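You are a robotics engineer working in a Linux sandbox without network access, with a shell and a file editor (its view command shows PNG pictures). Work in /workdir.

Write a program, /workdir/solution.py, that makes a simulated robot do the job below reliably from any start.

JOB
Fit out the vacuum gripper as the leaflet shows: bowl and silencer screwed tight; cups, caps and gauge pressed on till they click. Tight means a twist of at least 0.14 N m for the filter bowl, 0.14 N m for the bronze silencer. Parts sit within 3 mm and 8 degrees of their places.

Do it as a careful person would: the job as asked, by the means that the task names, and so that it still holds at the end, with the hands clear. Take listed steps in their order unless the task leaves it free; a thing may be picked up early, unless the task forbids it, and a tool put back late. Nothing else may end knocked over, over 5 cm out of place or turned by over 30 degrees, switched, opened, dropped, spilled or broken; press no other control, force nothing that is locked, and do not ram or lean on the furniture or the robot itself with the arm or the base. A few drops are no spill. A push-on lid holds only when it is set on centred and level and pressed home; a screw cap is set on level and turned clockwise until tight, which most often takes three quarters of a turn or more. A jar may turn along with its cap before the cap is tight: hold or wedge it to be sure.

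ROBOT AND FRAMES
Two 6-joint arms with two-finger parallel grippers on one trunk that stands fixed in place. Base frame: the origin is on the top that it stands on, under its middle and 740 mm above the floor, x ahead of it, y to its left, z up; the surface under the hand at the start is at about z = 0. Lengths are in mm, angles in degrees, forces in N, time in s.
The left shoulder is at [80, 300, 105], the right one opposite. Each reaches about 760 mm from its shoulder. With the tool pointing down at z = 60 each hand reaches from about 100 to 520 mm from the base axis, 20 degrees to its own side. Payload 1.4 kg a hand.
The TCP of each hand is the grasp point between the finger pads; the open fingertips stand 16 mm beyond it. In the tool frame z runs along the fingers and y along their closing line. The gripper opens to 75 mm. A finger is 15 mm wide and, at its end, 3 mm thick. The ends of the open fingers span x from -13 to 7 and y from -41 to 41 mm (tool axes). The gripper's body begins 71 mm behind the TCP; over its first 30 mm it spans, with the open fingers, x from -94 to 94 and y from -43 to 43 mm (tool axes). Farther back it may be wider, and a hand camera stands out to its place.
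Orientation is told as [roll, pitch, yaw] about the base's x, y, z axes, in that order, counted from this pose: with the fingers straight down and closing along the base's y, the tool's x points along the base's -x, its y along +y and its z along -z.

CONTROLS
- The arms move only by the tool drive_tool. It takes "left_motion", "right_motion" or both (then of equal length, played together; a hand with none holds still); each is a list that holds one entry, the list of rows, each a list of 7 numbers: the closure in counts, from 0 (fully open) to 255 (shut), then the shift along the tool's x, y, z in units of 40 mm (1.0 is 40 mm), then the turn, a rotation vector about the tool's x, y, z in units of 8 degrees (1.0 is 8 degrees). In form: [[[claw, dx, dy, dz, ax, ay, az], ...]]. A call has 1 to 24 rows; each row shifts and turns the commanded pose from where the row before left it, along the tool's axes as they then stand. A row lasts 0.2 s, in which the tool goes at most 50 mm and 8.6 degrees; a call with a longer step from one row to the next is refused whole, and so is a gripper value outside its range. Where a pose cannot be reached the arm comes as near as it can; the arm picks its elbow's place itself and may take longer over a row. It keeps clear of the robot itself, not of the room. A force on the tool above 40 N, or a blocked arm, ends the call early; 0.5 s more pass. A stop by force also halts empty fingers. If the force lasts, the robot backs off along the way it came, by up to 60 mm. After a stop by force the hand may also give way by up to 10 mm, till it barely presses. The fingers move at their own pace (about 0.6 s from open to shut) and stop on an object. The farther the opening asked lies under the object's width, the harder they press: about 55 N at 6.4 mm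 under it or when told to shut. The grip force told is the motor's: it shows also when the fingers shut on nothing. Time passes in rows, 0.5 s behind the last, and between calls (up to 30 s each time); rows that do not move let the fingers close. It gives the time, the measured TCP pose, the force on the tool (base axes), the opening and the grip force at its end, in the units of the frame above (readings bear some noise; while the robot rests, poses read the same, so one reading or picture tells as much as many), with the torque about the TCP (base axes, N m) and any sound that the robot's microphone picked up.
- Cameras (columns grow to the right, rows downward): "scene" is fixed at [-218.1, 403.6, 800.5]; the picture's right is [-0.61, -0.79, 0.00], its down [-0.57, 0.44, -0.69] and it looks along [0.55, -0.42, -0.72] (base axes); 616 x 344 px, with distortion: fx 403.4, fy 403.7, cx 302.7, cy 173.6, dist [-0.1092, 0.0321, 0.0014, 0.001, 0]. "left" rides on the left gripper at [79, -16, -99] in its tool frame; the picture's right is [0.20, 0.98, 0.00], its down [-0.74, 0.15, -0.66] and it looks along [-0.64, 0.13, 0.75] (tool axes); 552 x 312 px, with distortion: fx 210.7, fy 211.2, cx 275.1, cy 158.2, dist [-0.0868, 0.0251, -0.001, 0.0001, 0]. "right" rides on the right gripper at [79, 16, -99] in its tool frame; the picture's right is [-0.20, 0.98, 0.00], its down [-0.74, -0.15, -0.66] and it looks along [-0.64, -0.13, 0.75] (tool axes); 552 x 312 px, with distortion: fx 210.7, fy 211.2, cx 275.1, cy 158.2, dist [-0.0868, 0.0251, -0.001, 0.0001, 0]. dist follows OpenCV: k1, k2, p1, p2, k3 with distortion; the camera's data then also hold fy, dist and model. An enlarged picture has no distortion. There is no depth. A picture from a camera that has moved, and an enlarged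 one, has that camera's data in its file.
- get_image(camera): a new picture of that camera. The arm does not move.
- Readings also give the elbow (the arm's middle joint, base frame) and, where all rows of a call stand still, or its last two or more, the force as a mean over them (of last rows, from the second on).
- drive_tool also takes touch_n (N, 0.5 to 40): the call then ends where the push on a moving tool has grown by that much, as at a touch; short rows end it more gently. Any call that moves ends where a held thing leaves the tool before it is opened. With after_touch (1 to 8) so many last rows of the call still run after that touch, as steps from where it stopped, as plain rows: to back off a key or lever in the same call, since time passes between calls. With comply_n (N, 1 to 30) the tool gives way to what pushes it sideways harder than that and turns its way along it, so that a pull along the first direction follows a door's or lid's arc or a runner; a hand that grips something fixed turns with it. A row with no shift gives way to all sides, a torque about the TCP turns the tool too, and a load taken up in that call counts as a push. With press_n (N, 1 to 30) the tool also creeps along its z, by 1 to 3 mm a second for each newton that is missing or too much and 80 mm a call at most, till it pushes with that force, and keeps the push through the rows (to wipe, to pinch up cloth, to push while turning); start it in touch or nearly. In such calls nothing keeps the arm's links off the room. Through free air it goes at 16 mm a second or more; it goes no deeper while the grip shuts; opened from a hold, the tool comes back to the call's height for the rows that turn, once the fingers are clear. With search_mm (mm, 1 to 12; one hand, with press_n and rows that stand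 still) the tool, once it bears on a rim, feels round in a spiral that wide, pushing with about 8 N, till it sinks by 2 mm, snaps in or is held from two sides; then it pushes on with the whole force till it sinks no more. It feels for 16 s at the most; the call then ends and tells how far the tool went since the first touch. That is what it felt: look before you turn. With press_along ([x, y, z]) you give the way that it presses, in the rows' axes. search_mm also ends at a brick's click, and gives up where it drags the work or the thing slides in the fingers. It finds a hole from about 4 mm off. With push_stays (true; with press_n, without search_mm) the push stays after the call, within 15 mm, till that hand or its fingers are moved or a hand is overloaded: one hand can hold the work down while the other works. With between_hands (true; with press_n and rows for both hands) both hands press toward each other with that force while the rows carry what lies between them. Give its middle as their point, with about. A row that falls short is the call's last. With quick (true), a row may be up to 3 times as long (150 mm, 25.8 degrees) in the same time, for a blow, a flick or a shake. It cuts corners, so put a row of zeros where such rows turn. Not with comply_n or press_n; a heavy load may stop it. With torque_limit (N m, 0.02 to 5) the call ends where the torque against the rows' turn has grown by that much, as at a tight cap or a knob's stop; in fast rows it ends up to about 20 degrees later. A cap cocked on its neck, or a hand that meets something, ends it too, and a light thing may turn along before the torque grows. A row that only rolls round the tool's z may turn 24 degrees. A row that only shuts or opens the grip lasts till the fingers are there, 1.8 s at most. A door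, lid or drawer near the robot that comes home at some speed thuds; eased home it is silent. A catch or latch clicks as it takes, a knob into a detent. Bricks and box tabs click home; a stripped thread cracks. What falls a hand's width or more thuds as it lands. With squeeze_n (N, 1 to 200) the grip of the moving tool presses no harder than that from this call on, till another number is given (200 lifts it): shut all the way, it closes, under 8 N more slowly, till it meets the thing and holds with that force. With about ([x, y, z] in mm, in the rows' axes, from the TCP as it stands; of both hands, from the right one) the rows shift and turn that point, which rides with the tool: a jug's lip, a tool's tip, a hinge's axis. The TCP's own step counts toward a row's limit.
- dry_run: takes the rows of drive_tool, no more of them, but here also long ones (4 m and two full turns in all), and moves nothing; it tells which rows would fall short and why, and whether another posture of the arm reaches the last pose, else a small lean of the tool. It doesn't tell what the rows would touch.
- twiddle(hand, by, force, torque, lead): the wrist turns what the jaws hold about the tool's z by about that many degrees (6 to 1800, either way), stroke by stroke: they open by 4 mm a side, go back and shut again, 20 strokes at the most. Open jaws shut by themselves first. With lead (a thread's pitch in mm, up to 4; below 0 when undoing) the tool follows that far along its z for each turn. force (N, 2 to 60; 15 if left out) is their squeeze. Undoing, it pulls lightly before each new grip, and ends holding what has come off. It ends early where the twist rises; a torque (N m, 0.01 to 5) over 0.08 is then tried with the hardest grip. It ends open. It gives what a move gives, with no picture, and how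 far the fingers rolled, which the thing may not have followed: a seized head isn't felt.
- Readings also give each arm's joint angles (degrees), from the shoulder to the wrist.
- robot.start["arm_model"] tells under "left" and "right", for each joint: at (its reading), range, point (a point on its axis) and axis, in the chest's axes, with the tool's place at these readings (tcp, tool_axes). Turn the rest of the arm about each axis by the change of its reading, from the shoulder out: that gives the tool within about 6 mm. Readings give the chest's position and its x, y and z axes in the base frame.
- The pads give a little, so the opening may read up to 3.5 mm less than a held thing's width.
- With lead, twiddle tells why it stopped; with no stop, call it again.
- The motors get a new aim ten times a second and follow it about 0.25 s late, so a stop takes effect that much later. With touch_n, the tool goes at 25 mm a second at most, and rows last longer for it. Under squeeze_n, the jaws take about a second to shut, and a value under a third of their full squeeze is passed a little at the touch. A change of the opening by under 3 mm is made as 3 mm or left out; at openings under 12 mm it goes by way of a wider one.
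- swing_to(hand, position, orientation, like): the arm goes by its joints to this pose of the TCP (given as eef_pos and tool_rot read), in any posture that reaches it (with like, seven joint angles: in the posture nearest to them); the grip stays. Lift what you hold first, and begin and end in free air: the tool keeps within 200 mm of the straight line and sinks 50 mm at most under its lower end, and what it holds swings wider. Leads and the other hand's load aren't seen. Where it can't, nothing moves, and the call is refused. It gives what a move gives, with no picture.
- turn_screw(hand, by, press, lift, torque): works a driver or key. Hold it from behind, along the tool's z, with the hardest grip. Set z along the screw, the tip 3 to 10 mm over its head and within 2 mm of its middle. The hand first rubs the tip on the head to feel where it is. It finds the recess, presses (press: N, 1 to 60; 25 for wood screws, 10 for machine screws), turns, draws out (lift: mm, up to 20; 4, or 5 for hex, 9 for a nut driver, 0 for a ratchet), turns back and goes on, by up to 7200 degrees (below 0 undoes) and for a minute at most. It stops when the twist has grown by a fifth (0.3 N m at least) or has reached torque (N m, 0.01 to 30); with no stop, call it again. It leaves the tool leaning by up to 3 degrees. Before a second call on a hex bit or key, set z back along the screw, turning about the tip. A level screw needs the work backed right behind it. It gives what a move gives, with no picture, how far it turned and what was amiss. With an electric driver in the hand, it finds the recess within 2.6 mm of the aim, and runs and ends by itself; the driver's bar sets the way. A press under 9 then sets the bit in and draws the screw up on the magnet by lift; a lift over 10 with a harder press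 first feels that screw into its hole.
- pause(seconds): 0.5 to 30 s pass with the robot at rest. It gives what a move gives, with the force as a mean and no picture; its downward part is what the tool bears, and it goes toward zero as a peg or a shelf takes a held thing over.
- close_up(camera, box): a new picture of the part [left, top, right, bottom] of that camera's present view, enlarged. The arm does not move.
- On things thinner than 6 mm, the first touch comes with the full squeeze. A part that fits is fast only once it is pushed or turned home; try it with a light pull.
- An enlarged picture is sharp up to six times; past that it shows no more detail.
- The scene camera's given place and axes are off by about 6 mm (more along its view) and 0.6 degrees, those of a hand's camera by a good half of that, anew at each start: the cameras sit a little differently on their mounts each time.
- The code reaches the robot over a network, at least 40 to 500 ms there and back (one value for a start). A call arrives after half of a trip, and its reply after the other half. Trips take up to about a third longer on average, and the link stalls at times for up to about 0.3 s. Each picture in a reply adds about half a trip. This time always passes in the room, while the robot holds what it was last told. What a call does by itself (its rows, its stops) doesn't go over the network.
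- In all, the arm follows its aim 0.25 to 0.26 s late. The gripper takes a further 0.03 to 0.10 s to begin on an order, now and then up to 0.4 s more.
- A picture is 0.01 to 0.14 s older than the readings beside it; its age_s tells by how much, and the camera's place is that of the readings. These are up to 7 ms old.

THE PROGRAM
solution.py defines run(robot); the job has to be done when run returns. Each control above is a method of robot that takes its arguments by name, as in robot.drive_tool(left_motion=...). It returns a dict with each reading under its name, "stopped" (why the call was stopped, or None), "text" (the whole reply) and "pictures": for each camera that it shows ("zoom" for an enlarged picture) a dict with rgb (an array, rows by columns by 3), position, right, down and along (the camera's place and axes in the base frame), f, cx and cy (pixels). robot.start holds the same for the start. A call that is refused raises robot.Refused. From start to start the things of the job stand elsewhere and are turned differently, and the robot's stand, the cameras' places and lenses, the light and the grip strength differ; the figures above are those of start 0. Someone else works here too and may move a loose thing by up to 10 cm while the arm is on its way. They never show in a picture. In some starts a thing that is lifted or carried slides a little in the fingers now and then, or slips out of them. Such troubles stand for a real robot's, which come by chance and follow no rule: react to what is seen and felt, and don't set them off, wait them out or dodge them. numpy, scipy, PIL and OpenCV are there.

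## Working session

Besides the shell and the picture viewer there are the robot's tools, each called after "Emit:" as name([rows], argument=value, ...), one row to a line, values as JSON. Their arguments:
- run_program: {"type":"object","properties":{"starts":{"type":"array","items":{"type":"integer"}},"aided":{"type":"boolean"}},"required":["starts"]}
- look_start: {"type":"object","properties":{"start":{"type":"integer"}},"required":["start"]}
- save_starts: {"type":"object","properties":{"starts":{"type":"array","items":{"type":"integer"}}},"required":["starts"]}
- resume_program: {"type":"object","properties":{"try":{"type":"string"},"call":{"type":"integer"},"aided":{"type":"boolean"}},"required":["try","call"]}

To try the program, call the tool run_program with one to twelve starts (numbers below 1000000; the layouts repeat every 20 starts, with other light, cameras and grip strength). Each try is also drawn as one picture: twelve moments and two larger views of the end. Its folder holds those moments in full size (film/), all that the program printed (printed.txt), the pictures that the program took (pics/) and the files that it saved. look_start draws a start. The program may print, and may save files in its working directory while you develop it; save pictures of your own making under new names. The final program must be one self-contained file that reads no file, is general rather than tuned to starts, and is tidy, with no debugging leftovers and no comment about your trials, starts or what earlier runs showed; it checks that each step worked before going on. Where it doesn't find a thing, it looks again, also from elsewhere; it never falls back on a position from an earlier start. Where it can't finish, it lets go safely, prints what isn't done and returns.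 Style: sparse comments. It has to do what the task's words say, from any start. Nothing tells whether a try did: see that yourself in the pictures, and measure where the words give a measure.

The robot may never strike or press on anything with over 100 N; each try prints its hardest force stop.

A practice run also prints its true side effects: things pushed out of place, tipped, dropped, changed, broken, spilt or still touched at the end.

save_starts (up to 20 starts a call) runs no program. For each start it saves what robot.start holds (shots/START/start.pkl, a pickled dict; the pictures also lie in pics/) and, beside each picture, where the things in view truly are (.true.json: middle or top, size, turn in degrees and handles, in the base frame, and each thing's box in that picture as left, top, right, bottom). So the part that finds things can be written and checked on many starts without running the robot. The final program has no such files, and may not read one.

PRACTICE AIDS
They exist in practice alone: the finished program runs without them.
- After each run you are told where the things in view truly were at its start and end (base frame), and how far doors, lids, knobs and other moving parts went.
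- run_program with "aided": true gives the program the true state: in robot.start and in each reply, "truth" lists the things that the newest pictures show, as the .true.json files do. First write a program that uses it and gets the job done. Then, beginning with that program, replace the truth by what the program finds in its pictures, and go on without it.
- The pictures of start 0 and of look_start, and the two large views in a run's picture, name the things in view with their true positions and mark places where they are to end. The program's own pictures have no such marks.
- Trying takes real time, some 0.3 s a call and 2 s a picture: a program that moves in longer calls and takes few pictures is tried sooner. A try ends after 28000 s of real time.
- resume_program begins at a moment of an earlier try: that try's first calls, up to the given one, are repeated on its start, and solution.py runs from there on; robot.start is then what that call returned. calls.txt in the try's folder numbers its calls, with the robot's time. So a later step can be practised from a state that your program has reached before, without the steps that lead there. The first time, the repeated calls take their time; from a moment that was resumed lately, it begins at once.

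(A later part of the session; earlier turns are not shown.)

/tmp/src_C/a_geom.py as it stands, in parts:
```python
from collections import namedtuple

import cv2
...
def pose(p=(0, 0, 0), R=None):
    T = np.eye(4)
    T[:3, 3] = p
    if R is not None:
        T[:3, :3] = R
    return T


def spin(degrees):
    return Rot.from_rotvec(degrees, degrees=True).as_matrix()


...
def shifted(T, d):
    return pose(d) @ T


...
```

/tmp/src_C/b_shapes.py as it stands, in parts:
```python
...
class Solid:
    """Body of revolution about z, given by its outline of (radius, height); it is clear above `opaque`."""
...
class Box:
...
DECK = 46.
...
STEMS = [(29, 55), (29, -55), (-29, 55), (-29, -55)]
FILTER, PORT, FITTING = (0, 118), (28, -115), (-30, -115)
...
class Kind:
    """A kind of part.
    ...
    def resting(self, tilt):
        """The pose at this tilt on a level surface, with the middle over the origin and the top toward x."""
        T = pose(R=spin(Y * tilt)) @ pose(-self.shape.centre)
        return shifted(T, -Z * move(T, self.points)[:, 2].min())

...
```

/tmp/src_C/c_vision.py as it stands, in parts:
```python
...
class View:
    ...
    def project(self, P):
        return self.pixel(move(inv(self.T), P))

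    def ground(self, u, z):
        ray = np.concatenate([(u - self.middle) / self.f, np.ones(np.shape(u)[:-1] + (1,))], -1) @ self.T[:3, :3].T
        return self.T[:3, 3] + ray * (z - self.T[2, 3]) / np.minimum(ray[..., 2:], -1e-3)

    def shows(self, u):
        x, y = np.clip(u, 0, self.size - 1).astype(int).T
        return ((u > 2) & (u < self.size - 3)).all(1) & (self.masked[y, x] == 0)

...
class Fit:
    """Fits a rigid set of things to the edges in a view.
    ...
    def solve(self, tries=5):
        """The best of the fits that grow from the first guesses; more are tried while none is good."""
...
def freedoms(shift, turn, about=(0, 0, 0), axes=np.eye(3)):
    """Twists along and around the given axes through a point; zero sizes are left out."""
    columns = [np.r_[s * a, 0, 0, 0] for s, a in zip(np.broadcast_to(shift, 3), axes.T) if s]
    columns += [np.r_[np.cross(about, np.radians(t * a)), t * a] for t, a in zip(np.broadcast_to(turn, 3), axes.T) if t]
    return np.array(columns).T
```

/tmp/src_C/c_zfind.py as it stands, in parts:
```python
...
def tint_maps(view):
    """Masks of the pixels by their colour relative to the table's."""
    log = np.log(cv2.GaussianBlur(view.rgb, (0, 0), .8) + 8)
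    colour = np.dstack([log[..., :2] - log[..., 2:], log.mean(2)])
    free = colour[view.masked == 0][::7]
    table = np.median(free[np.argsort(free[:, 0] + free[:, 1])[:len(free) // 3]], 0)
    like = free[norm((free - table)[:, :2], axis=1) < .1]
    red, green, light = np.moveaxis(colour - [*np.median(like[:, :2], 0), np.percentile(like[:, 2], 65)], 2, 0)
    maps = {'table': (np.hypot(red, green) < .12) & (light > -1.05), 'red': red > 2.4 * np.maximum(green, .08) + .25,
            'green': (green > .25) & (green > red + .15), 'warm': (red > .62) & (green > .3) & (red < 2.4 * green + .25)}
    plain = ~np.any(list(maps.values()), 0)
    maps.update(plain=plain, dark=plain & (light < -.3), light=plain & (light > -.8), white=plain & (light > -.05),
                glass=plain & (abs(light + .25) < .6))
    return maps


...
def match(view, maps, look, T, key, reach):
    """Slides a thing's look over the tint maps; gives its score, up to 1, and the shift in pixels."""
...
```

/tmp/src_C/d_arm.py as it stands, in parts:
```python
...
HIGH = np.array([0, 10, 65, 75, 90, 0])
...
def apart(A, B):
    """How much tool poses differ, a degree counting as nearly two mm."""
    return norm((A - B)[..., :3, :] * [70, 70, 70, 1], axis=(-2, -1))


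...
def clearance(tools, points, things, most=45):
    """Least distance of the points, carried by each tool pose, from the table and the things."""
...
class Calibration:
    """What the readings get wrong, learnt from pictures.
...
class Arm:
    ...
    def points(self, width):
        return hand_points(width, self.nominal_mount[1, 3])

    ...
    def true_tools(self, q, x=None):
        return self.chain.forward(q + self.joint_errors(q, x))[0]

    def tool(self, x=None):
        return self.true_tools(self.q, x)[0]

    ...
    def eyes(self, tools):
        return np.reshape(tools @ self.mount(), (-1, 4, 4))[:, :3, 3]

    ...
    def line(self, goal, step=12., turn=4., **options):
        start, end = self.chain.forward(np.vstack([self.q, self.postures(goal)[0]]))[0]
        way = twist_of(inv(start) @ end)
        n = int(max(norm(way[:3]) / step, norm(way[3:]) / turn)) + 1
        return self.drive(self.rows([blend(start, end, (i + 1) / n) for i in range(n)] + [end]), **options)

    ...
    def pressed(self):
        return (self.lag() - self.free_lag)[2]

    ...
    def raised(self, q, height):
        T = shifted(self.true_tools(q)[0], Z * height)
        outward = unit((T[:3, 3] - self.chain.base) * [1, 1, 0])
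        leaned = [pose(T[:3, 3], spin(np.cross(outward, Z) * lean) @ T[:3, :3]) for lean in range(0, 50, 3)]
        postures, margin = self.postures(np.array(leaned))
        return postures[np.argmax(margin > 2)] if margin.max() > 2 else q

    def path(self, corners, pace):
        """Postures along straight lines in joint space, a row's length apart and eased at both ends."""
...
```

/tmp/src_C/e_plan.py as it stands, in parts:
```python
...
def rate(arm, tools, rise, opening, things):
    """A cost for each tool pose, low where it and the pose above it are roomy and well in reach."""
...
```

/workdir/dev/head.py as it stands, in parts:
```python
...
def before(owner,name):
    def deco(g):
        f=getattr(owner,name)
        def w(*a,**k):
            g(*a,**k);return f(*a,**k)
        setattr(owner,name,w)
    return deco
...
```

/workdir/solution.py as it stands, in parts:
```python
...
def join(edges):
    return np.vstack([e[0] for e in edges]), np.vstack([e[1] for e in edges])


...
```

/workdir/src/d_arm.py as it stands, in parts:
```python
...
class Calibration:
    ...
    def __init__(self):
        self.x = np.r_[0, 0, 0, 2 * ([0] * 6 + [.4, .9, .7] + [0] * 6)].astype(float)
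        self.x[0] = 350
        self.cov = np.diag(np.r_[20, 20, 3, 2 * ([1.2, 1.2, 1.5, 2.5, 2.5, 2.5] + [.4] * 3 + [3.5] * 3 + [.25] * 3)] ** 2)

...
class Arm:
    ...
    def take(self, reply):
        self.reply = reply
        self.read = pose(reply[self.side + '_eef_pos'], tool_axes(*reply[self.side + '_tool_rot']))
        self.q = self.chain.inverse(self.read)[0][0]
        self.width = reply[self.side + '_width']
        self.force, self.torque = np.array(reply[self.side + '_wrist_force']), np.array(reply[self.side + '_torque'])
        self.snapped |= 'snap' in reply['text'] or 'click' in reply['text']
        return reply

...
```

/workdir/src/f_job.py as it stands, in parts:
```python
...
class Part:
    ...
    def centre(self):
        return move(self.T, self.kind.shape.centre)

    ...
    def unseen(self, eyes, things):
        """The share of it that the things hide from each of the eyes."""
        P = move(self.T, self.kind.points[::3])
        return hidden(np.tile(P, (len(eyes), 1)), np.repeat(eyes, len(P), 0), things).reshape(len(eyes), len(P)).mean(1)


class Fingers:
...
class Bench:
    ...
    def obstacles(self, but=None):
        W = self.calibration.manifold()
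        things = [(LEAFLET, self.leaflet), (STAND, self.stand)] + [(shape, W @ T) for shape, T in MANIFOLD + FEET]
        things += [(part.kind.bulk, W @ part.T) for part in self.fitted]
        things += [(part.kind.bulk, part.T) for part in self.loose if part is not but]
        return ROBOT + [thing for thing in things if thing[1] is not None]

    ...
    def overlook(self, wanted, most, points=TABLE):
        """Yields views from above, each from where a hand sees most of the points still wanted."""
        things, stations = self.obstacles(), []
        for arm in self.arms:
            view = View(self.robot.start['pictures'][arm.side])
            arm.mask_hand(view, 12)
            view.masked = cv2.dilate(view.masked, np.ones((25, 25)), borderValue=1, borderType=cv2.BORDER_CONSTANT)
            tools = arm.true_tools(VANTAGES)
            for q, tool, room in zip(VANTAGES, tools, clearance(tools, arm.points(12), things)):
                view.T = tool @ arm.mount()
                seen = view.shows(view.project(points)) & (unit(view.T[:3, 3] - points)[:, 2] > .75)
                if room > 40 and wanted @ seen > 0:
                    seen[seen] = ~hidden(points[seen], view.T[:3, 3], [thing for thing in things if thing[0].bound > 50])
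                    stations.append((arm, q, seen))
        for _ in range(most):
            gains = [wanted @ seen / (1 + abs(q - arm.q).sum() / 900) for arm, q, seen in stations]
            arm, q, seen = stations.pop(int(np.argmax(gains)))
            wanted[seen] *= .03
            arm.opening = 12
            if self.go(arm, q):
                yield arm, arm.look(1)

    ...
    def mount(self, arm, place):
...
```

```bash
cd /workdir; sed -n 341,665p src/f_job.py; cat dev/head.py; cat dev/x12.py; cat dev/sum.py
```

```text
                self.sight_loose(view, other, 6)

    def approach(self, arm, part, hold):
        """Goes over the part; where it would be hidden from there, by way of a better view."""
        things, tool = self.obstacles(part), part.T @ inv(hold)
        if part.unseen(arm.eyes(shifted(tool, Z * part.hover)), things) < .35:
            self.reach(arm, tool, part.hover)
            return self.confirm(arm, part)
        tools = np.array([pose(part.centre + Z * height, tool_axes(0, -lean, yaw))
                          for height in (60, 100, 140) for lean in (0, 15, 30) for yaw in range(0, 360, 20)])
        cost = rate(arm, tools, 0, arm.opening, things) + 80 * part.unseen(arm.eyes(tools), things) + apart(tools, tool) / 10
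        self.reach(arm, tools[cost.argmin()], 0)
        self.confirm(arm, part)
        self.reach(arm, part.T @ inv(hold), part.hover)

    def pick(self, part, arm, tool, hold, opening):
        kind, part.T, arm.opening = part.kind, tool @ hold, opening
        self.approach(arm, part, hold)
        things = self.obstacles(part)
        if rate(arm, np.array([part.T @ inv(hold)]), part.hover, opening, things)[0] > 2 * HARD:
            raise Trouble('no room for that grasp')
        arm.settle(shifted(part.T @ inv(hold), Z * (part.hover - 8)), 3, 10, 1)
        if not arm.line(part.T @ inv(hold), 6):
            self.lose(part, 'the fingers met something')
        if part.unseen(arm.eyes(arm.tool()), things) < .5:
            if not self.sight_loose(arm.look(3, move(inv(arm.tool()), part.centre)), part, 2):
                self.lose(part, 'it is not between the fingers')
        arm.settle(part.T @ inv(hold), 1.5, 2, 3)
        arm.spread(0, squeeze_n=kind.squeeze)
        arm.held, arm.hold = part, inv(arm.tool()) @ part.T
        arm.hold[1, 3] -= move(arm.hold, kind.shape.centre)[1]
        self.loose.remove(part)
        arm.rise(30 + 18 * (part.centre[2] > DECK), 8)
        self.check_hold(arm)

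    def check_hold(self, arm):
        if not arm.holding():
            raise Trouble('it is not in the fingers')
        before = arm.hold
        if self.sight_held(arm) and angle(before[:3, 2], arm.hold[:3, 2]) > 12:
            raise Trouble('it has turned in the fingers')

    def let_go(self, arm, rise):
        arm.unload(-4 * arm.snapped)
        arm.spread(max(arm.held.kind.width, arm.width + 2) + 12, squeeze_n=200)
        arm.held, arm.snapped = None, False
        arm.rise(rise, 8)

    def set_down(self, arm, T):
        part = arm.held
        self.reach(arm, T @ inv(arm.hold), 18)
        self.check_hold(arm)
        arm.line(shifted(T @ inv(arm.hold), Z * 8), 6)
        arm.free_lag = arm.lag()
        for _ in range(8):
            if arm.pressed() > 6 or not arm.line(shifted(T @ inv(arm.hold), Z * ((arm.tool() @ arm.hold - T)[2, 3] - 4)), 4):
                break
        tilt = angle(T[:3, 2], Z)
        yaw = np.degrees(np.arctan2(T[1, 2], T[0, 2]))
        rest = pose(R=spin(Z * yaw)) @ part.kind.resting(min(part.kind.rests, key=lambda rest: abs(rest - tilt)))
        part.T = shifted(rest, move(arm.tool() @ arm.hold, part.kind.shape.centre) * [1, 1, 0])
        part.stuck = False
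        self.loose.append(part)
        self.let_go(arm, part.hover)

    def site(self, arm, place):
        """The place as this arm sees it now, and whether the picture showed the manifold."""
        view = arm.look(1.5)
        fit = self.sight_manifold(arm, view)
        return (view.T @ fit.M if fit else self.calibration.manifold()) @ pose((*place, 0)), fit is not None

    def aim(self, arm, place, height):
        """Brings the held part's foot over the place."""
        for _ in range(4):
            site, seen = self.site(arm, place)
            error = arm.foot(site) - Z * height
            if seen and norm(error[:2]) < 2.5 and -2.5 < error[2] < 5:
                break
            arm.steer(site, -.9 * error)
        arm.centre(site, height + .5, .7, 2.5)
        return site

    def ease(self, arm, site):
        """A squeezed cup wedges on the tip of its stem. Loosens the grip till it slides on, and takes it again."""
        hold = arm.hold
        for opening in (30, 33.2):
            arm.spread(opening)
            for _ in range(2):
                arm.lower(site, CUP.entry - 6, 11)
            entered = self.sight_held(arm) and arm.foot(site)[2] < CUP.entry - 3
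            if entered:
                arm.hold = hold
                arm.spread(41)
                arm.centre(site, CUP.seat + 2, 1.2, 2)
                break
        arm.spread(0)
        self.check_hold(arm)
        return entered

    def wiggle(self, arm, site, height):
        """Turns a part that rests on a rim to and fro, so that it finds its way down to this height."""
        for way in (1, -1, 1, -1):
            if arm.foot(site)[2] > arm.held.kind.entry + 1 or norm(arm.foot(site)[:2]) > 2.5:
                break
            arm.turn(site, np.clip(self.stroke(arm, site, way), -25, 25), 5)
            if arm.lower(site, height, 11):
                return True
        return False

    def enter(self, arm, place):
        """Gets the held part's foot onto or into its place; where it is blocked, tries ever farther around."""
        kind = arm.held.kind
        cost, tools = Planner(self, arm.held, place).mountings(arm, arm.hold)
        self.reach(arm, tools[cost.argmin()], kind.clear - kind.seat + 12)
        arm.snapped = False
        for attempt in range(10):
            self.check_hold(arm)
            aside = (attempt > 1) * (.9 + .08 * attempt) * np.array([np.cos(attempt * 2.4), np.sin(attempt * 2.4)])
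            for height in sorted({kind.clear, kind.entry}, reverse=True):
                site = self.aim(arm, place + aside, height + 3.5)
            height = kind.entry - (2 if kind.screws else 3.5)
            entered = arm.lower(site, height, 9)
            if kind is CUP and arm.width < 28.5 and norm(arm.foot(site)[:2]) < 2.5:
                entered = self.ease(arm, site)
            if entered or kind is not CUP and self.wiggle(arm, site, height):
                return site
            arm.unload(kind.clear + 4 - arm.foot(site)[2])
        arm.held.stuck = bool(arm.held.kind.stands)
        raise Trouble('it does not go on')

    def press(self, arm, place, site):
        """Pushes till the part clicks; it is taken anew once, since it may slide in the fingers."""
        kind = arm.held.kind
        for again in (False, True):
            if again:
                site = self.regrip(arm, place, site, 0)
            if not arm.snapped:
                arm.spread(0, squeeze_n=50)
            if arm.width > kind.width - 8:
                arm.lower(site, kind.seat - 2 - kind.grip / 2, 95)
            if arm.snapped:
                return
        arm.held.stuck = bool(arm.held.kind.stands)
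        raise Trouble('it does not click')

    def stroke(self, arm, site, way):
        """How far the tool can turn about the site's axis, either way."""
        turns = way * np.arange(5, 240, 5)
        tools = np.array([site @ pose(R=spin(Z * turn)) @ inv(site) @ arm.tool() for turn in turns])
        free = rate(arm, tools, 2, arm.held.kind.width + 12, self.obstacles()) < HARD / 3
        return way * 5 * np.cumprod(free).sum()

    def regrip(self, arm, place, site, turn):
        """Opens, turns the hand about the part and takes it again."""
        part, height = arm.held, arm.foot(site)[2]
        arm.unload()
        arm.spread(part.kind.width + 13, squeeze_n=200)
        arm.turn(site, turn)
        arm.held = None
        site = self.site(arm, place)[0]
        arm.held = part
        arm.centre(site, part.kind.seat + np.clip(height - part.kind.seat, 1 if turn else 3, 6), 1, 2)
        arm.spread(0, squeeze_n=min(part.kind.squeeze, 40))
        if not arm.holding():
            raise Trouble('it is not in the fingers')
        return site

    def screw(self, arm, place, site):
        """Turns the part clockwise till it stops, then twists it well past the torque asked for."""
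        arm.lower(site, -99, 7)
        total = 0
        while total < 1800:
            before, turn = arm.tool(), self.stroke(arm, site, -1)
            free = arm.turn(site, turn, torque_limit=.2)
            total -= turn if free else spin_of((inv(site) @ arm.tool() @ inv(before) @ site)[:3, :3])[2]
            if not free and not arm.holding():
                raise Trouble('it is not in the fingers')
            if free or self.stroke(arm, site, -1) > -40:
                site = self.regrip(arm, place, site, self.stroke(arm, site, 1))
                arm.steer(site, -Z * 4)
            if not free:
                for _ in range(8):
                    arm.turn(site, -4, 2)
                    if -arm.torque @ arm.tool()[:3, 2] > TWIST:
                        return
            total += 20 * (turn > -20)
        arm.held.stuck = bool(arm.held.kind.stands)
        raise Trouble('it does not get tight')

    def mount(self, arm, place):
        part, kind = arm.held, arm.held.kind
        site, felt = self.enter(arm, place), True
        if kind.clicks:
            self.press(arm, place, site)
        elif kind.screws:
            self.screw(arm, place, site)
        else:
            arm.lower(site, kind.seat + 1, 14)
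            felt = arm.holding() and arm.foot(site)[2] < kind.seat + 4
        self.let_go(arm, kind.grip + 14)
        height = self.sight_placed(arm, kind, place)
        if height is None:
            arm.rise(15)
            height = self.sight_placed(arm, kind, place)
        if height is None and not felt:
            self.lose(Part(kind, site), 'it is not on its place')
        if height is not None and height > kind.seat + 2.2:
            self.loose.append(Part(kind, self.calibration.manifold() @ pose((*place, height))))
            raise Trouble('it is not home')
        part.T = pose((*place, kind.seat))
        self.fitted.append(part)

    def seek(self, kind):
        """The loose parts of a kind; first looks for what was lost or is not yet found."""
        while self.lost_at:
            self.survey(np.exp(-norm(TABLE - self.lost_at.pop(), axis=1) / 120), 4, fallen=True)
            if any(self.missing()):
                self.search_deck()
        if all(part.kind is not kind for part in self.loose):
            self.survey(np.ones(len(TABLE)), 14, fallen=True)
        parts = [part for part in self.loose if part.kind is kind]
        if not parts:
            self.lost_at.append(self.calibration.manifold()[:3, 3])
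            raise Trouble('none is in sight', 10)
        return parts

    def choose(self, parts, place):
        """The best grasp on one of the parts, else one that gets a part or its neighbour out of the way."""
        grasps = [grasp for part in parts if (grasp := Planner(self, part, place).pick())]
        if grasps:
            return min(grasps, key=lambda grasp: grasp.cost)
        near = [other for other in self.loose if other.kind is not GAUGE and norm(other.centre - parts[0].centre) < 70]
        for part in parts + sorted(near, key=lambda other: norm(other.centre - parts[0].centre)):
            if grasp := Planner(self, part, place).rescue():
                part.stuck = True
                return grasp
        self.forget_refusals()
        self.lose(parts[0], 'it cannot be grasped', 4)

    def fetch(self, kind, place):
        grasp = self.choose(self.seek(kind), place)
        try:
            self.pick(*grasp[1:])
        except Trouble:
            grasp.arm.refused.append(grasp.tool)
            raise
        return grasp.arm

    def install(self, kind, place):
        """Takes a part of this kind to its place, by way of the table where the grasp has to change."""
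        for _ in range(6):
            arm = next((arm for arm in self.arms if arm.held), None) or self.fetch(kind, place)
            planner = Planner(self, arm.held, place if arm.held.kind is kind else arm.held.kind.places[0])
            stop = planner.onward(arm, arm.hold, not arm.held.stuck)[1]
            if stop is None:
                return self.mount(arm, place)
            self.set_down(arm, stop)
        raise Trouble('it finds no way to its place', 4)

    # ------------------------------------------------------------ the whole job

    def recover(self):
        """Lifts the hands clear; one that is empty, or whose part stays where it is, lets go."""
        for arm in self.arms:
            arm.wait()
            if arm.held and not arm.holding():
                self.lost_at.append(arm.tool()[:3, 3] * [1, 1, 0])
                arm.held = None
                arm.spread(30, squeeze_n=200)
            low = arm.tool()[2, 3]
            if low < 130:
                arm.unload()
                arm.rise(45, 8)
                if arm.held and arm.tool()[2, 3] < low + 10:
                    self.lost_at.append(arm.tool()[:3, 3] * [1, 1, 0])
                    self.let_go(arm, 45)

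    def forget_refusals(self):
        for arm in self.arms:
            arm.refused = []

    def persist(self, name, step, *arguments):
        """Repeats a step till it works; False if it has to give up."""
        self.forget_refusals()
        spent = 0
        while spent < PATIENCE:
            try:
                if spent:
                    self.recover()
                step(*arguments)
                return True
            except (Trouble, self.robot.Refused, np.linalg.LinAlgError, cv2.error) as trouble:
                print(f'{name}: {trouble}')
                spent += getattr(trouble, 'weight', 1)
        return False

    def undone(self):
        done = [(part.kind, tuple(part.T[:2, 3])) for part in self.fitted]
        return [(kind, place) for kind in KINDS for place in kind.places if (kind, place) not in done]

    def prepare(self):
        steps = [('fingers', self.sight_fingers, arm) for arm in self.arms] + [('manifold', self.find_manifold)]
        steps += [('calibration', self.learn_arm, arm) for arm in self.arms]
        steps += [('leaflet', self.find_leaflet), ('survey', self.survey, np.ones(len(TABLE)), 14)]
        return all(self.persist(*step) for step in steps)

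    def work(self):
        return all(self.persist(kind.name, self.install, kind, np.array(place)) for kind, place in self.undone())

    def retire(self):
        """Puts down what a hand still holds and parks both arms."""
        self.recover()
        for arm in self.arms:
            if arm.held:
                self.set_down(arm, Planner(self, arm.held, (0, 0)).aside(arm, arm.hold)[1])
        for arm in self.arms:
            if not self.park(arm):
                arm.rise(60)


def run(robot):
    bench = Bench(robot)
    done = bench.prepare() and bench.work()
    bench.persist('parking', bench.retire)
    print('All parts are fitted.' if done else 'Not fitted: ' + ', '.join(kind.name for kind, _ in bench.undone()))
import pickle, time, traceback, os, glob, sys
np.set_printoptions(suppress=True,linewidth=200,precision=1)
VERBOSE=False;KEEP=True;SPY=None
class Spy:
    def __init__(s,r): s.r=r; s.start=r.start; s.Refused=r.Refused; s.log=[]; s.n=0; s.truth=r.start.get('truth'); s.t=0; s.last=''
    def __getattr__(s,name):
        f=getattr(s.r,name)
        def call(**k):
            r=f(**k); s.n+=1; s.t=r.get('time_s',s.t)
            if r.get('truth'): s.truth=r['truth']
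            s.log.append((name,k,{a:b for a,b in r.items() if a not in('pictures','truth')}))
            x=[l for l in r['text'].split('\n') if l and not l.startswith(('left_','right_','chest','time_s','left joints','right joints','the right tool went','the left tool went','truth'))and l!=s.last and name not in('close_up',) and l!='every row is in reach']
            for l in x:
                if l.startswith('stops so far'): s.last=l
            if x: print(f'      [{s.n}] {name}:',' | '.join(x)[:400])
            return r
        return call
def note(what,view,fits,text,fit=None):
    n=SPY.n
    im=(255*(view.rgb[:,:,::-1]/255)**.7).astype(np.uint8);im[view.masked>0]//=2;im=cv2.resize(im,None,fx=1.5,fy=1.5,interpolation=cv2.INTER_CUBIC)
    for f in fits:
        u,_,_=view.trace(f.M,*f.outline())
        for x,y in u[view.shows(u)]: cv2.circle(im,(int((x+.5)*12-4),int((y+.5)*12-4)),5,(255,0,255),-1,cv2.LINE_AA,3)
    cv2.putText(im,f'{n} {what} {text}',(3,18),0,.65,(0,255,255),2);cv2.imwrite(f'n{n:04d}_{what}.jpg',im)
    if KEEP: pickle.dump(dict(rgb=view.rgb.astype(np.uint8),f=view.f,middle=view.middle,T=view.T,masked=np.packbits(view.masked),
       fit=fit and dict(M=fit.M,start=fit.start,freedom=fit.freedom,share=fit.share,count=fit.count)),open(f'v{n:04d}_{what}.pkl','wb'))
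def after(owner,name):
    def deco(g):
        f=owner[name] if isinstance(owner,dict) else getattr(owner,name)
        def w(*a,**k):
            r=f(*a,**k);g(r,sys._getframe(1).f_code.co_name,*a,**k);return r
        owner.__setitem__(name,w) if isinstance(owner,dict) else setattr(owner,name,w)
    return deco
def before(owner,name):
    def deco(g):
        f=getattr(owner,name)
        def w(*a,**k):
            g(*a,**k);return f(*a,**k)
        setattr(owner,name,w)
    return deco
def state(arm,site,tag=''):
    now=inv(site)@arm.tool()@arm.hold;print('   ',tag,'foot',now[:3,3],'lean',np.degrees(now[:2,2]),'F',arm.force,'tq',arm.torque*100,'lag',arm.lag(),'w',arm.width,'#',SPY.n)
@after(Fit,'solve')
def _(fit,who,*a,**k):
    what=who.replace('sight_','');text=f'{fit.share:.2f} {fit.count}'
    if VERBOSE or fit.share<.55: print(f'      [{SPY.n}] {what} {text}',fit.freedom@fit.x)
    if what=='held': print(f'    held {text}',fit.freedom@fit.x,'#',SPY.n)
    note(what,fit.view,[fit],text,fit)
@after(globals(),'recognise')
def _(found,who,view,kinds,*a,**k):
    note('near',view,[Fit(view,[(k.shape if k else STAND,pose())],inv(view.T)@T,np.zeros((6,1))) for s,k,T in found],' '.join(f'{k.name[:9] if k else "stand"} {s:.2f}' for s,k,T in found))
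@after(globals(),'make_out')
def _(r,who,view,kind,*a):
    print('      make_out',kind.name,round(r[0],2));note('edge',view,[Fit(view,[(kind.shape,pose())],inv(view.T)@r[2],np.zeros((6,1)))] if r[0] else [],f'{r[0]:.2f}')
@after(globals(),'blobs')
def _(r,who,view,*a):
    if who=='survey': note('wide',view,[],'')
@after(globals(),'locate_manifold')
def _(r,*a): print('manifold',r)
@after(globals(),'locate_leaflet')
def _(r,*a): print('leaflet',twist_of(r[0]@inv(LEAFLET_LEAN)),r[1])
@after(Arm,'lower')
def _(r,who,arm,site,*a): state(arm,site,f'{who} {r}')
@after(Bench,'ease')
def _(r,who,b,arm,site): state(arm,site,f'eased {r}')
@after(Arm,'turn')
def _(r,who,arm,site,deg,*a,**k):
    if who in('screw','wiggle'): state(arm,site,f'turn {deg} {r} twist {-arm.torque@arm.tool()[:3,2]:.2f}')
@after(Bench,'sight_placed')
def _(r,who,b,arm,kind,place): print('   result',None if r is None else round(r-kind.seat,1))
@before(Bench,'pick')
def _(b,part,arm,tool,hold,opening): print(part.kind.name,'plan','RESCUE'*part.stuck,f'open {opening:.0f} along {abs(hold[1,2]):.1f}',arm.side,'tilt',round(angle(tool[:3,2],-Z)),'lean',round(np.degrees(np.arctan2(-hold[0,2],-hold[2,2]))),'at',part.centre,'#',SPY.n)
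@before(Bench,'set_down')
def _(b,arm,T): print('   set down',T[:3,3],round(angle(T[:3,2],Z)),'#',SPY.n)
@before(Bench,'recover')
def _(b): print('   TROUBLE #',SPY.n)
@before(Bench,'survey')
def _(b,w,most,**k): print('   survey',most,[k and k.name for k in b.missing()],'#',SPY.n)
@before(Bench,'search_deck')
def _(b): print('   search deck #',SPY.n)
@after(Bench,'install')
def _(r,who,b,*a): save(b,str(len(b.fitted)))
@after(Bench,'prepare')
def _(r,who,b): print('missing',[k and k.name for k in b.missing()]);save(b,'0')
def save(b,tag):
    P=lambda p:(KINDS.index(p.kind),p.T)
    pickle.dump(dict(n=b.robot.n,x=b.calibration.x,cov=b.calibration.cov,loose=[P(p) for p in b.loose],fitted=[P(p) for p in b.fitted],leaflet=b.leaflet,stand=b.stand,
      arms=[(a.opening,a.held and P(a.held),a.hold,a.reply_now(),a.nominal_mount,a.command) for a in b.arms],start={k:v for k,v in b.robot.start.items() if k!='truth'}),open(f'state_{tag}.pkl','wb'))
    print('saved',tag,'at call',b.robot.n,'t',b.robot.t)
Arm.reply_now=lambda a:{k:v for k,v in a.reply.items() if k not in('pictures','truth')}
def restore(robot,path):
    d=pickle.load(open('/workdir/runs/'+path,'rb'));robot.start=d['start'];robot.n=d['n'];b=Bench(robot);b.calibration.x,b.calibration.cov=d['x'],d['cov']
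    P=lambda p:Part(KINDS[p[0]],p[1])
    b.loose=[P(p) for p in d['loose']];b.fitted=[P(p) for p in d['fitted']];b.leaflet,b.stand=d.get('leaflet'),d.get('stand')
    for a,(o,h,H,r,m,*c) in zip(b.arms,d['arms']): a.opening,a.held,a.hold=o,h and P(h),H;a.take(r);a.command=a.read if len(c)==0 else c[0]
    return b
whole=run
def run(robot):
    global SPY
    SPY=robot=Spy(robot);out=sys.stdout;sys.stdout=open('log.txt','w',buffering=1);t0=time.process_time();end='done'
    try: main(robot)
    except Exception as e: traceback.print_exc(file=sys.stdout);end=repr(e)
    sys.stdout.close();sys.stdout=out
    print(end,open('log.txt').read().splitlines()[-1][:200],'calls',robot.n,'t',robot.t,'cpu',round(time.process_time()-t0))
    pickle.dump(robot.log,open('log.pkl','wb'))
main=whole
import re,glob,sys,collections
for run in sorted(glob.glob(f'runs/{sys.argv[1]}*')):
    L=open(run+'/log.txt').read().splitlines();out=[];prev=0
    for i,l in enumerate(L):
        if re.match(r'[a-z ]+: ',l): out.append(l+' '+L[i+1].split('#')[-1].strip() if i+1<len(L) else l)
        elif 'drive_tool' in l and 'snap' not in l and 'against' not in l and 'torque' not in l: out.append(l.strip()[:110])
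    steps=[int(m[1]) for l in L if (m:=re.match(r'saved \d+ at call (\d+)',l))]
    print(run[5:],steps[:1]+[b-a for a,b in zip(steps,steps[1:])],'blocked',sum('enter False' in l for l in L),'eased',[l.split()[1][0] for l in L if 'eased' in l])
    c=collections.OrderedDict()
    for o in out:
        k=re.sub(r' ?\[?\d+\]?','',o);c.setdefault(k,[]).append(re.findall(r'\d+',o)[-1 if o[0]!='[' else 0] if re.findall(r'\d+',o) else '')
    for k,v in c.items(): print('     ',k,len(v),v[:8])
```

```bash
cd /workdir; cat > dev/final.sh <<'EOF'
#!/bin/bash
cd /workdir
python3 - <<'P'
import glob,re
text='\n\n\n'.join(open(f).read().strip('\n') for f in sorted(glob.glob('src/[a-z]_*.py')))+'\n'
open('solution.py','w').write(text)
P
python3 -m py_compile solution.py && echo built; wc solution.py
EOF
chmod +x dev/final.sh; dev/final.sh
python3 - <<'P'
import ast,re,collections
src=open('/workdir/solution.py').read()
t=ast.parse(src)
names=collections.Counter(re.findall(r'[A-Za-z_]\w*',src))
for n in ast.walk(t):
    if isinstance(n,(ast.FunctionDef,ast.ClassDef)) and names[n.name]<2 and not n.name.startswith('__'): print('unused def',n.name)
    if isinstance(n,ast.Attribute) and isinstance(n.ctx,ast.Store):
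        loads=[m for m in ast.walk(t) if isinstance(m,ast.Attribute) and m.attr==n.attr and isinstance(m.ctx,ast.Load)]
        if not loads: print('attr never read',n.attr,n.lineno)
for n in t.body:
    if isinstance(n,ast.Assign):
        for m in ast.walk(n):
            if isinstance(m,ast.Name) and isinstance(m.ctx,ast.Store) and names[m.id]<2: print('unused const',m.id)
for f in ast.walk(t):
    if isinstance(f,ast.FunctionDef):
        st={m.id for m in ast.walk(f) if isinstance(m,ast.Name) and isinstance(m.ctx,ast.Store)}|{a.arg for a in f.args.args}
        ld={m.id for m in ast.walk(f) if isinstance(m,ast.Name) and isinstance(m.ctx,ast.Load)}
        u=st-ld-{'_','self'}
        if u: print('unused local',f.name,u)
print([ (i+1,len(l)) for i,l in enumerate(src.split('\n')) if len(l)>130])
print(sum(len(l)>120 for l in src.split('\n')))
P
grep -n '#' solution.py | grep -v -- '------'
```

```text
built
 1813 11450 90250 solution.py
unused def run
attr never read weight 650
attr never read reply 778
unused local edges {'eye'}
unused local edges {'eye'}
unused local edges {'eye'}
[(182, 141), (195, 148), (249, 131), (254, 136), (258, 139), (560, 134), (570, 133), (712, 133), (728, 139), (975, 134), (1077, 139)]
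32
170:# The manifold's frame: origin on its top between the nipples, y toward the filter.
```

```bash
cd /workdir; for f in src/[a-z]_*.py; do awk -v f=$f 'length>120{print f":"NR": "$0}' $f; done; tail -c 200 src/a_geom.py | cat -A | tail -3; head -3 src/b_shapes.py src/c_zfind.py src/e_plan.py
```

```text
src/b_shapes.py:92:     (Solid([(4.1, 0), (7.6, 0), (7.6, 8), (7.35, 10.6), (4.1, 10.6)], faint=[0], step=1.5), [FITTING])] for xy in places]
src/b_shapes.py:93: FEET = [(Box((-55, -145, -DECK), (55, 150, -30)), pose())] + [(Box((-76, y - 13, -DECK), (76, y + 13, 4 - DECK)), pose()) for y in (-86, 91)]
src/b_shapes.py:106: PALM = np.array([(x, y, z) for x, z, half in [(-80, -60, 42), (8, -60, 42), (8, -72, 44), (-20, -160, 40), (-80, -160, 40)] for y in (-half, half)])
src/b_shapes.py:125:     def __init__(self, name, shape, tints, rests, places, entry, seat, grip, squeeze, clicks=False, screws=False, clear=0):
src/b_shapes.py:144:         return [pose(R=spin(Z * yaw)) @ self.resting(tilt) for tilt in tilts for yaw in range(0, 360 if tilt % 180 else 1, 15)]
src/b_shapes.py:160: CARTRIDGE = Kind('cartridge', Solid([(0, 0), (4.5, 0), (5.7, 1.5), (5.7, 28), (8.5, 28), (8.5, 42.3), (7.8, 43), (3, 43), (0, 43)],
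src/b_shapes.py:165: GAUGE = Kind('gauge', Solid([(0, 0), (4, 0), (4, 13), (7, 13), (7, 19), (19.9, 19), (19.9, 34), (18.05, 34), (0, 34)], faint=[2, 3, 4]),
src/b_shapes.py:168: CUP = Kind('cup', Solid([(0, 0), (9.45, 0), (9.45, 12), (15.45, 16.1), (10, 20.3), (15.45, 24.65), (10, 28.5), (17.72, 36.15),
src/b_shapes.py:169:                          (2.9, 29.15), (0, 29.15)], faint=[2, 4, 6]), {'green': 99}, (0, 83, 180), STEMS, 41.15, 29.8, 23, 12, clicks=True)
src/c_vision.py:155:             tries = (tries[:, None] + np.arange(-n, n + 1)[:, None] * mode * .75 * spread / (n + .5)).reshape(-1, len(self.x))
src/c_zfind.py:12:             'green': (green > .25) & (green > red + .15), 'warm': (red > .62) & (green > .3) & (red < 2.4 * green + .25)}
src/c_zfind.py:92:         window = cv2.warpAffine(maps[tint], np.c_[np.eye(2), reach - low], tuple(map(int, size + 2 * reach)), flags=cv2.INTER_NEAREST)
src/c_zfind.py:102:     _, _, stats, middles = cv2.connectedComponentsWithStats(cv2.morphologyEx(mask.astype(np.uint8), cv2.MORPH_OPEN, np.ones((2, 2))))
src/c_zfind.py:128:                 score, d = match(view, maps, look, T, key, int(.6 * shape.bound * view.f / norm(T[:3, 3] - view.T[:3, 3])))
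src/c_zfind.py:143:         if all((k is None) != (kind is None) and GAUGE in (k, kind) or norm((T - other)[:2, 3]) > 30 for _, k, other in chosen):
src/c_zfind.py:160:                 tries.append((score / len(u), shifted(T, view.ground(middle + d, height) - view.ground(middle, height))))
src/d_arm.py:74:         pitch, yaw, roll = np.arctan2(R[:, 0, 2], R[:, 2, 2]), -np.arcsin(R[:, 1, 2].clip(-1, 1)), np.arctan2(R[:, 1, 0], R[:, 1, 1])
src/d_arm.py:90:         T[:, :3, 3] = self.base + np.c_[wrist.real * np.cos(a[:, 0]), wrist.real * np.sin(a[:, 0]), wrist.imag] - T[:, :3, :3] @ self.wrist
src/d_arm.py:110:         self.cov = np.diag(np.r_[20, 20, 3, 2 * ([1.2, 1.2, 1.5, 2.5, 2.5, 2.5] + [.4] * 3 + [3.5] * 3 + [.25] * 3)] ** 2)
src/d_arm.py:285:         tools = np.array([site @ pose(R=spin(Z * degrees * min(i + 1, n) / n)) @ inv(site) @ self.tool() for i in range(n + 1)])
src/d_arm.py:317:         some = np.array([*path[np.linspace(0, len(path) - 1, min(24 - len(beyond), len(path))).round().astype(int)], *beyond])
src/d_arm.py:337:         mixed += random.uniform(0, 1, (80, 1)) * [0, 1, 1, 1, 1, 0] * (HIGH - mixed) + random.normal(0, [12, 4, 4, 8, 8, 15], (80, 6))
src/d_arm.py:339:         nodes = np.array([self.q, goal] + [self.raised(q, height) for q in (self.q, goal) for height in (20, 45, 75, 120)]
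src/e_plan.py:17:     room[margin > 1] = clearance(both[margin > 1].reshape(-1, 4, 4), arm.points(opening), things, 30).reshape(-1, 2).min(1)
src/e_plan.py:69:                 again = np.min([rate(other, tools, kind.width + 14, self.open, self.things).reshape(4, -1) for other in self.arms], (0, 1))
src/e_plan.py:76:         """A last resort that suits any hold: the cost of leaving the part on the table just as it is held, and its pose."""
src/f_job.py:102:         fit = Fit(view, [(Fingers(arm.width), pose())], inv(arm.mount()), freedoms(3.5, .25, arm.mount()[:3, 3])).solve()
src/f_job.py:179:             tools = [pose(middle + back * off + R @ unit(arm.mount()[:3, 3]) * 110, R) for off in range(0, 200, 35) for R in axes]
src/f_job.py:199:                     seen[seen] = ~hidden(points[seen], view.T[:3, 3], [thing for thing in things if thing[0].bound > 50])
src/f_job.py:340:             if other is not part and norm(other.centre - part.centre) < 90 and view.shows(view.project(other.centre[None]))[0]:
src/f_job.py:351:         cost = rate(arm, tools, 0, arm.opening, things) + 80 * part.unseen(arm.eyes(tools), things) + apart(tools, tool) / 10
src/f_job.py:396:             if arm.pressed() > 6 or not arm.line(shifted(T @ inv(arm.hold), Z * ((arm.tool() @ arm.hold - T)[2, 3] - 4)), 4):
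    return np.vstack([e[0] for e in edges]), np.vstack([e[1] for e in edges])$
$
$
==> src/b_shapes.py <==
# ---------------------------------------------------------------- shapes

class Solid:

==> src/c_zfind.py <==
# ---------------------------------------------------------------- finding things by colour

def tint_maps(view):

==> src/e_plan.py <==
# ---------------------------------------------------------------- planning

LEANS = (0, 7, 14, 21, 28)
```

```bash
cd /workdir; rm -rf /tmp/src_D; cp -r src /tmp/src_D; python3 - <<'P'
def sub(f,a,b):
    p='src/'+f;s=open(p).read();assert s.count(a)==1,(f,a,s.count(a));open(p,'w').write(s.replace(a,b))
sub('a_geom.py','from collections import namedtuple\n','''"""Fits out the vacuum gripper: finds the parts with the hand cameras and mounts them in the leaflet's order."""
from collections import namedtuple
''')
B='b_shapes.py'
sub(B,'''    (Solid([(4.1, 0), (7.6, 0), (7.6, 8), (7.35, 10.6), (4.1, 10.6)], faint=[0], step=1.5), [FITTING])] for xy in places]
FEET = [(Box((-55, -145, -DECK), (55, 150, -30)), pose())] + [(Box((-76, y - 13, -DECK), (76, y + 13, 4 - DECK)), pose()) for y in (-86, 91)]
''','''    (Solid([(4.1, 0), (7.6, 0), (7.6, 8), (7.35, 10.6), (4.1, 10.6)], faint=[0], step=1.5), [FITTING]),
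] for xy in places]
FEET = [(Box((-55, -145, -DECK), (55, 150, -30)), pose())]
FEET += [(Box((-76, y - 13, -DECK), (76, y + 13, 4 - DECK)), pose()) for y in (-86, 91)]
''')
sub(B,'''PALM = np.array([(x, y, z) for x, z, half in [(-80, -60, 42), (8, -60, 42), (8, -72, 44), (-20, -160, 40), (-80, -160, 40)] for y in (-half, half)])
''','''PALM = np.array([(x, side * y, z) for side in (-1, 1)
                 for x, y, z in [(-80, 42, -60), (8, 42, -60), (8, 44, -72), (-20, 40, -160), (-80, 40, -160)]])
''')
sub(B,'''seat, grip, squeeze, clicks=False, screws=False, clear=0):''','''seat, grip, squeeze,
                 clicks=False, screws=False, clear=0):''')
sub(B,'''        return [pose(R=spin(Z * yaw)) @ self.resting(tilt) for tilt in tilts for yaw in range(0, 360 if tilt % 180 else 1, 15)]''',
'''        return [pose(R=spin(Z * yaw)) @ self.resting(tilt)
                for tilt in tilts for yaw in range(0, 360 if tilt % 180 else 1, 15)]''')
sub(B,'''CARTRIDGE = Kind('cartridge', Solid([(0, 0), (4.5, 0), (5.7, 1.5), (5.7, 28), (8.5, 28), (8.5, 42.3), (7.8, 43), (3, 43), (0, 43)],
                                    faint=[2, 3]), {'warm': 99}, (0, 84, 180), [PORT], 10, -18, 13, 30)''',
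'''CARTRIDGE = Kind('cartridge', Solid([(0, 0), (4.5, 0), (5.7, 1.5), (5.7, 28), (8.5, 28), (8.5, 42.3), (7.8, 43),
                                     (3, 43), (0, 43)], faint=[2, 3]),
                 {'warm': 99}, (0, 84, 180), [PORT], 10, -18, 13, 30)''')
sub(B,'''GAUGE = Kind('gauge', Solid([(0, 0), (4, 0), (4, 13), (7, 13), (7, 19), (19.9, 19), (19.9, 34), (18.05, 34), (0, 34)], faint=[2, 3, 4]),''',
'''GAUGE = Kind('gauge', Solid([(0, 0), (4, 0), (4, 13), (7, 13), (7, 19), (19.9, 19), (19.9, 34), (18.05, 34), (0, 34)],
                            faint=[2, 3, 4]),''')
sub(B,'''CUP = Kind('cup', Solid([(0, 0), (9.45, 0), (9.45, 12), (15.45, 16.1), (10, 20.3), (15.45, 24.65), (10, 28.5), (17.72, 36.15),
                         (2.9, 29.15), (0, 29.15)], faint=[2, 4, 6]), {'green': 99}, (0, 83, 180), STEMS, 41.15, 29.8, 23, 12, clicks=True)''',
'''CUP = Kind('cup', Solid([(0, 0), (9.45, 0), (9.45, 12), (15.45, 16.1), (10, 20.3), (15.45, 24.65), (10, 28.5),
                         (17.72, 36.15), (2.9, 29.15), (0, 29.15)], faint=[2, 4, 6]),
           {'green': 99}, (0, 83, 180), STEMS, 41.15, 29.8, 23, 12, clicks=True)''')
sub('c_vision.py','''            tries = (tries[:, None] + np.arange(-n, n + 1)[:, None] * mode * .75 * spread / (n + .5)).reshape(-1, len(self.x))''',
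'''            steps = np.arange(-n, n + 1)[:, None] * mode * .75 * spread / (n + .5)
            tries = (tries[:, None] + steps).reshape(-1, len(self.x))''')
C='c_zfind.py'
sub(C,'''    maps = {'table': (np.hypot(red, green) < .12) & (light > -1.05), 'red': red > 2.4 * np.maximum(green, .08) + .25,
            'green': (green > .25) & (green > red + .15), 'warm': (red > .62) & (green > .3) & (red < 2.4 * green + .25)}''',
'''    maps = {'table': (np.hypot(red, green) < .12) & (light > -1.05),
            'red': red > 2.4 * np.maximum(green, .08) + .25,
            'green': (green > .25) & (green > red + .15),
            'warm': (red > .62) & (green > .3) & (red < 2.4 * green + .25)}''')
sub(C,'''tuple(map(int, size + 2 * reach)), flags=cv2.INTER_NEAREST)''','''tuple(map(int, size + 2 * reach)),
                                flags=cv2.INTER_NEAREST)''')
sub(C,'''    _, _, stats, middles = cv2.connectedComponentsWithStats(cv2.morphologyEx(mask.astype(np.uint8), cv2.MORPH_OPEN, np.ones((2, 2))))''',
'''    cleaned = cv2.morphologyEx(mask.astype(np.uint8), cv2.MORPH_OPEN, np.ones((2, 2)))
    _, _, stats, middles = cv2.connectedComponentsWithStats(cleaned)''')
sub(C,'''                score, d = match(view, maps, look, T, key, int(.6 * shape.bound * view.f / norm(T[:3, 3] - view.T[:3, 3])))''',
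'''                reach = int(.6 * shape.bound * view.f / norm(T[:3, 3] - view.T[:3, 3]))
                score, d = match(view, maps, look, T, key, reach)''')
sub(C,'''or norm((T - other)[:2, 3]) > 30 for _, k, other in chosen):''','''or norm((T - other)[:2, 3]) > 30
               for _, k, other in chosen):''')
sub(C,'''                tries.append((score / len(u), shifted(T, view.ground(middle + d, height) - view.ground(middle, height))))''',
'''                shift = view.ground(middle + d, height) - view.ground(middle, height)
                tries.append((score / len(u), shifted(T, shift)))''')
D='d_arm.py'
sub(D,'''        pitch, yaw, roll = np.arctan2(R[:, 0, 2], R[:, 2, 2]), -np.arcsin(R[:, 1, 2].clip(-1, 1)), np.arctan2(R[:, 1, 0], R[:, 1, 1])''',
'''        pitch, yaw = np.arctan2(R[:, 0, 2], R[:, 2, 2]), -np.arcsin(R[:, 1, 2].clip(-1, 1))
        roll = np.arctan2(R[:, 1, 0], R[:, 1, 1])''')
sub(D,'''        T[:, :3, 3] = self.base + np.c_[wrist.real * np.cos(a[:, 0]), wrist.real * np.sin(a[:, 0]), wrist.imag] - T[:, :3, :3] @ self.wrist''',
'''        T[:, :3, 3] = self.base + np.c_[wrist.real * np.cos(a[:, 0]), wrist.real * np.sin(a[:, 0]), wrist.imag]
        T[:, :3, 3] -= T[:, :3, :3] @ self.wrist''')
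sub(D,'''        self.x = np.r_[0, 0, 0, 2 * ([0] * 6 + [.4, .9, .7] + [0] * 6)].astype(float)
        self.x[0] = 350
        self.cov = np.diag(np.r_[20, 20, 3, 2 * ([1.2, 1.2, 1.5, 2.5, 2.5, 2.5] + [.4] * 3 + [3.5] * 3 + [.25] * 3)] ** 2)''',
'''        self.x = np.r_[350, 0, 0, 2 * ([0] * 6 + [.4, .9, .7] + [0] * 6)]
        spread = [1.2, 1.2, 1.5, 2.5, 2.5, 2.5] + [.4] * 3 + [3.5] * 3 + [.25] * 3
        self.cov = np.diag(np.r_[20, 20, 3, spread, spread] ** 2)''')
sub(D,'''        tools = np.array([site @ pose(R=spin(Z * degrees * min(i + 1, n) / n)) @ inv(site) @ self.tool() for i in range(n + 1)])''',
'''        turns = [degrees * min(i + 1, n) / n for i in range(n + 1)]
        tools = np.array([site @ pose(R=spin(Z * turn)) @ inv(site) @ self.tool() for turn in turns])''')
sub(D,'''        some = np.array([*path[np.linspace(0, len(path) - 1, min(24 - len(beyond), len(path))).round().astype(int)], *beyond])''',
'''        picks = np.linspace(0, len(path) - 1, min(24 - len(beyond), len(path))).round().astype(int)
        some = np.array([*path[picks], *beyond])''')
sub(D,'''        mixed += random.uniform(0, 1, (80, 1)) * [0, 1, 1, 1, 1, 0] * (HIGH - mixed) + random.normal(0, [12, 4, 4, 8, 8, 15], (80, 6))''',
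'''        mixed += random.uniform(0, 1, (80, 1)) * [0, 1, 1, 1, 1, 0] * (HIGH - mixed)
        mixed += random.normal(0, [12, 4, 4, 8, 8, 15], (80, 6))''')
sub(D,'''        nodes = np.array([self.q, goal] + [self.raised(q, height) for q in (self.q, goal) for height in (20, 45, 75, 120)]
                         + list(mixed[clearance(self.true_tools(mixed), points, things) > 25]))''',
'''        above = [self.raised(q, height) for q in (self.q, goal) for height in (20, 45, 75, 120)]
        nodes = np.array([self.q, goal, *above, *mixed[clearance(self.true_tools(mixed), points, things) > 25]])''')
sub(D,'''        self.reply = reply
''','')
E='e_plan.py'
sub(E,'''    room[margin > 1] = clearance(both[margin > 1].reshape(-1, 4, 4), arm.points(opening), things, 30).reshape(-1, 2).min(1)''',
'''    gaps = clearance(both[margin > 1].reshape(-1, 4, 4), arm.points(opening), things, 30)
    room[margin > 1] = gaps.reshape(-1, 2).min(1)''')
sub(E,'''.reshape(4, -1) for other in self.arms], (0, 1))''','''.reshape(4, -1)
                                for other in self.arms], (0, 1))''')
sub(E,'''"""A last resort that suits any hold: the cost of leaving the part on the table just as it is held, and its pose."""''',
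'''"""A last resort for any hold: the cost of leaving the part on the table just as it is held, and its pose."""''')
F='f_job.py'
sub(F,'''        fit = Fit(view, [(Fingers(arm.width), pose())], inv(arm.mount()), freedoms(3.5, .25, arm.mount()[:3, 3])).solve()''',
'''        free = freedoms(3.5, .25, arm.mount()[:3, 3])
        fit = Fit(view, [(Fingers(arm.width), pose())], inv(arm.mount()), free).solve()''')
sub(F,'''* 110, R) for off in range(0, 200, 35) for R in axes]''','''* 110, R)
                     for off in range(0, 200, 35) for R in axes]''')
sub(F,'''        things, stations = self.obstacles(), []
''','''        things, stations = self.obstacles(), []
        large = [(shape, T) for shape, T in things if shape.bound > 50]
''')
sub(F,'''[thing for thing in things if thing[0].bound > 50])''','''large)''')
sub(F,'''            if other is not part and norm(other.centre - part.centre) < 90 and view.shows(view.project(other.centre[None]))[0]:''',
'''            near = other is not part and norm(other.centre - part.centre) < 90
            if near and view.shows(view.project(other.centre[None]))[0]:''')
sub(F,'''        cost = rate(arm, tools, 0, arm.opening, things) + 80 * part.unseen(arm.eyes(tools), things) + apart(tools, tool) / 10''',
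'''        cost = rate(arm, tools, 0, arm.opening, things) + apart(tools, tool) / 10
        cost += 80 * part.unseen(arm.eyes(tools), things)''')
sub(F,'''            if arm.pressed() > 6 or not arm.line(shifted(T @ inv(arm.hold), Z * ((arm.tool() @ arm.hold - T)[2, 3] - 4)), 4):''',
'''            height = (arm.tool() @ arm.hold - T)[2, 3]
            if arm.pressed() > 6 or not arm.line(shifted(T @ inv(arm.hold), Z * (height - 4)), 4):''')
s=open('dev/head.py').read()
s=s.replace("Arm.reply_now=lambda","@before(Arm,'take')\ndef _(a,r): a.reply=r\nArm.reply_now=lambda")
open('dev/head.py','w').write(s)
P
dev/final.sh; awk 'length>120' solution.py; cat /tmp/src_D/[a-z]_*.py > /tmp/old_sol.py
python3 - <<'P'
import importlib.util,numpy as np,pickle,glob
def load(p,n):
    s=importlib.util.spec_from_file_location(n,p);m=importlib.util.module_from_spec(s);s.loader.exec_module(m);return m
a,b=load('/tmp/old_sol.py','a'),load('/workdir/solution.py','b')
print(np.array_equal(a.Calibration().x,b.Calibration().x),b.Calibration().x.dtype,np.array_equal(a.Calibration().cov,b.Calibration().cov))
print(sorted(map(tuple,a.PALM))==sorted(map(tuple,b.PALM)),len(a.FEET)==len(b.FEET),len(a.MANIFOLD)==len(b.MANIFOLD))
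for k,l in zip(a.KINDS,b.KINDS): print(k.name,np.array_equal(k.shape.outline,l.shape.outline),(k.entry,k.seat,k.grip,k.squeeze,k.rests,k.clicks,k.screws,k.clear,k.tints)==(l.entry,l.seat,l.grip,l.squeeze,l.rests,l.clicks,l.screws,l.clear,l.tints),len(k.shape.rims)==len(l.shape.rims))
P
```

```text
built
 1842 11514 90894 solution.py
True float64 True
True True True
cap True True True
filter element True True True
filter bowl True True True
cartridge True True True
silencer True True True
gauge True True True
sleeve True True True
cup True True True
```

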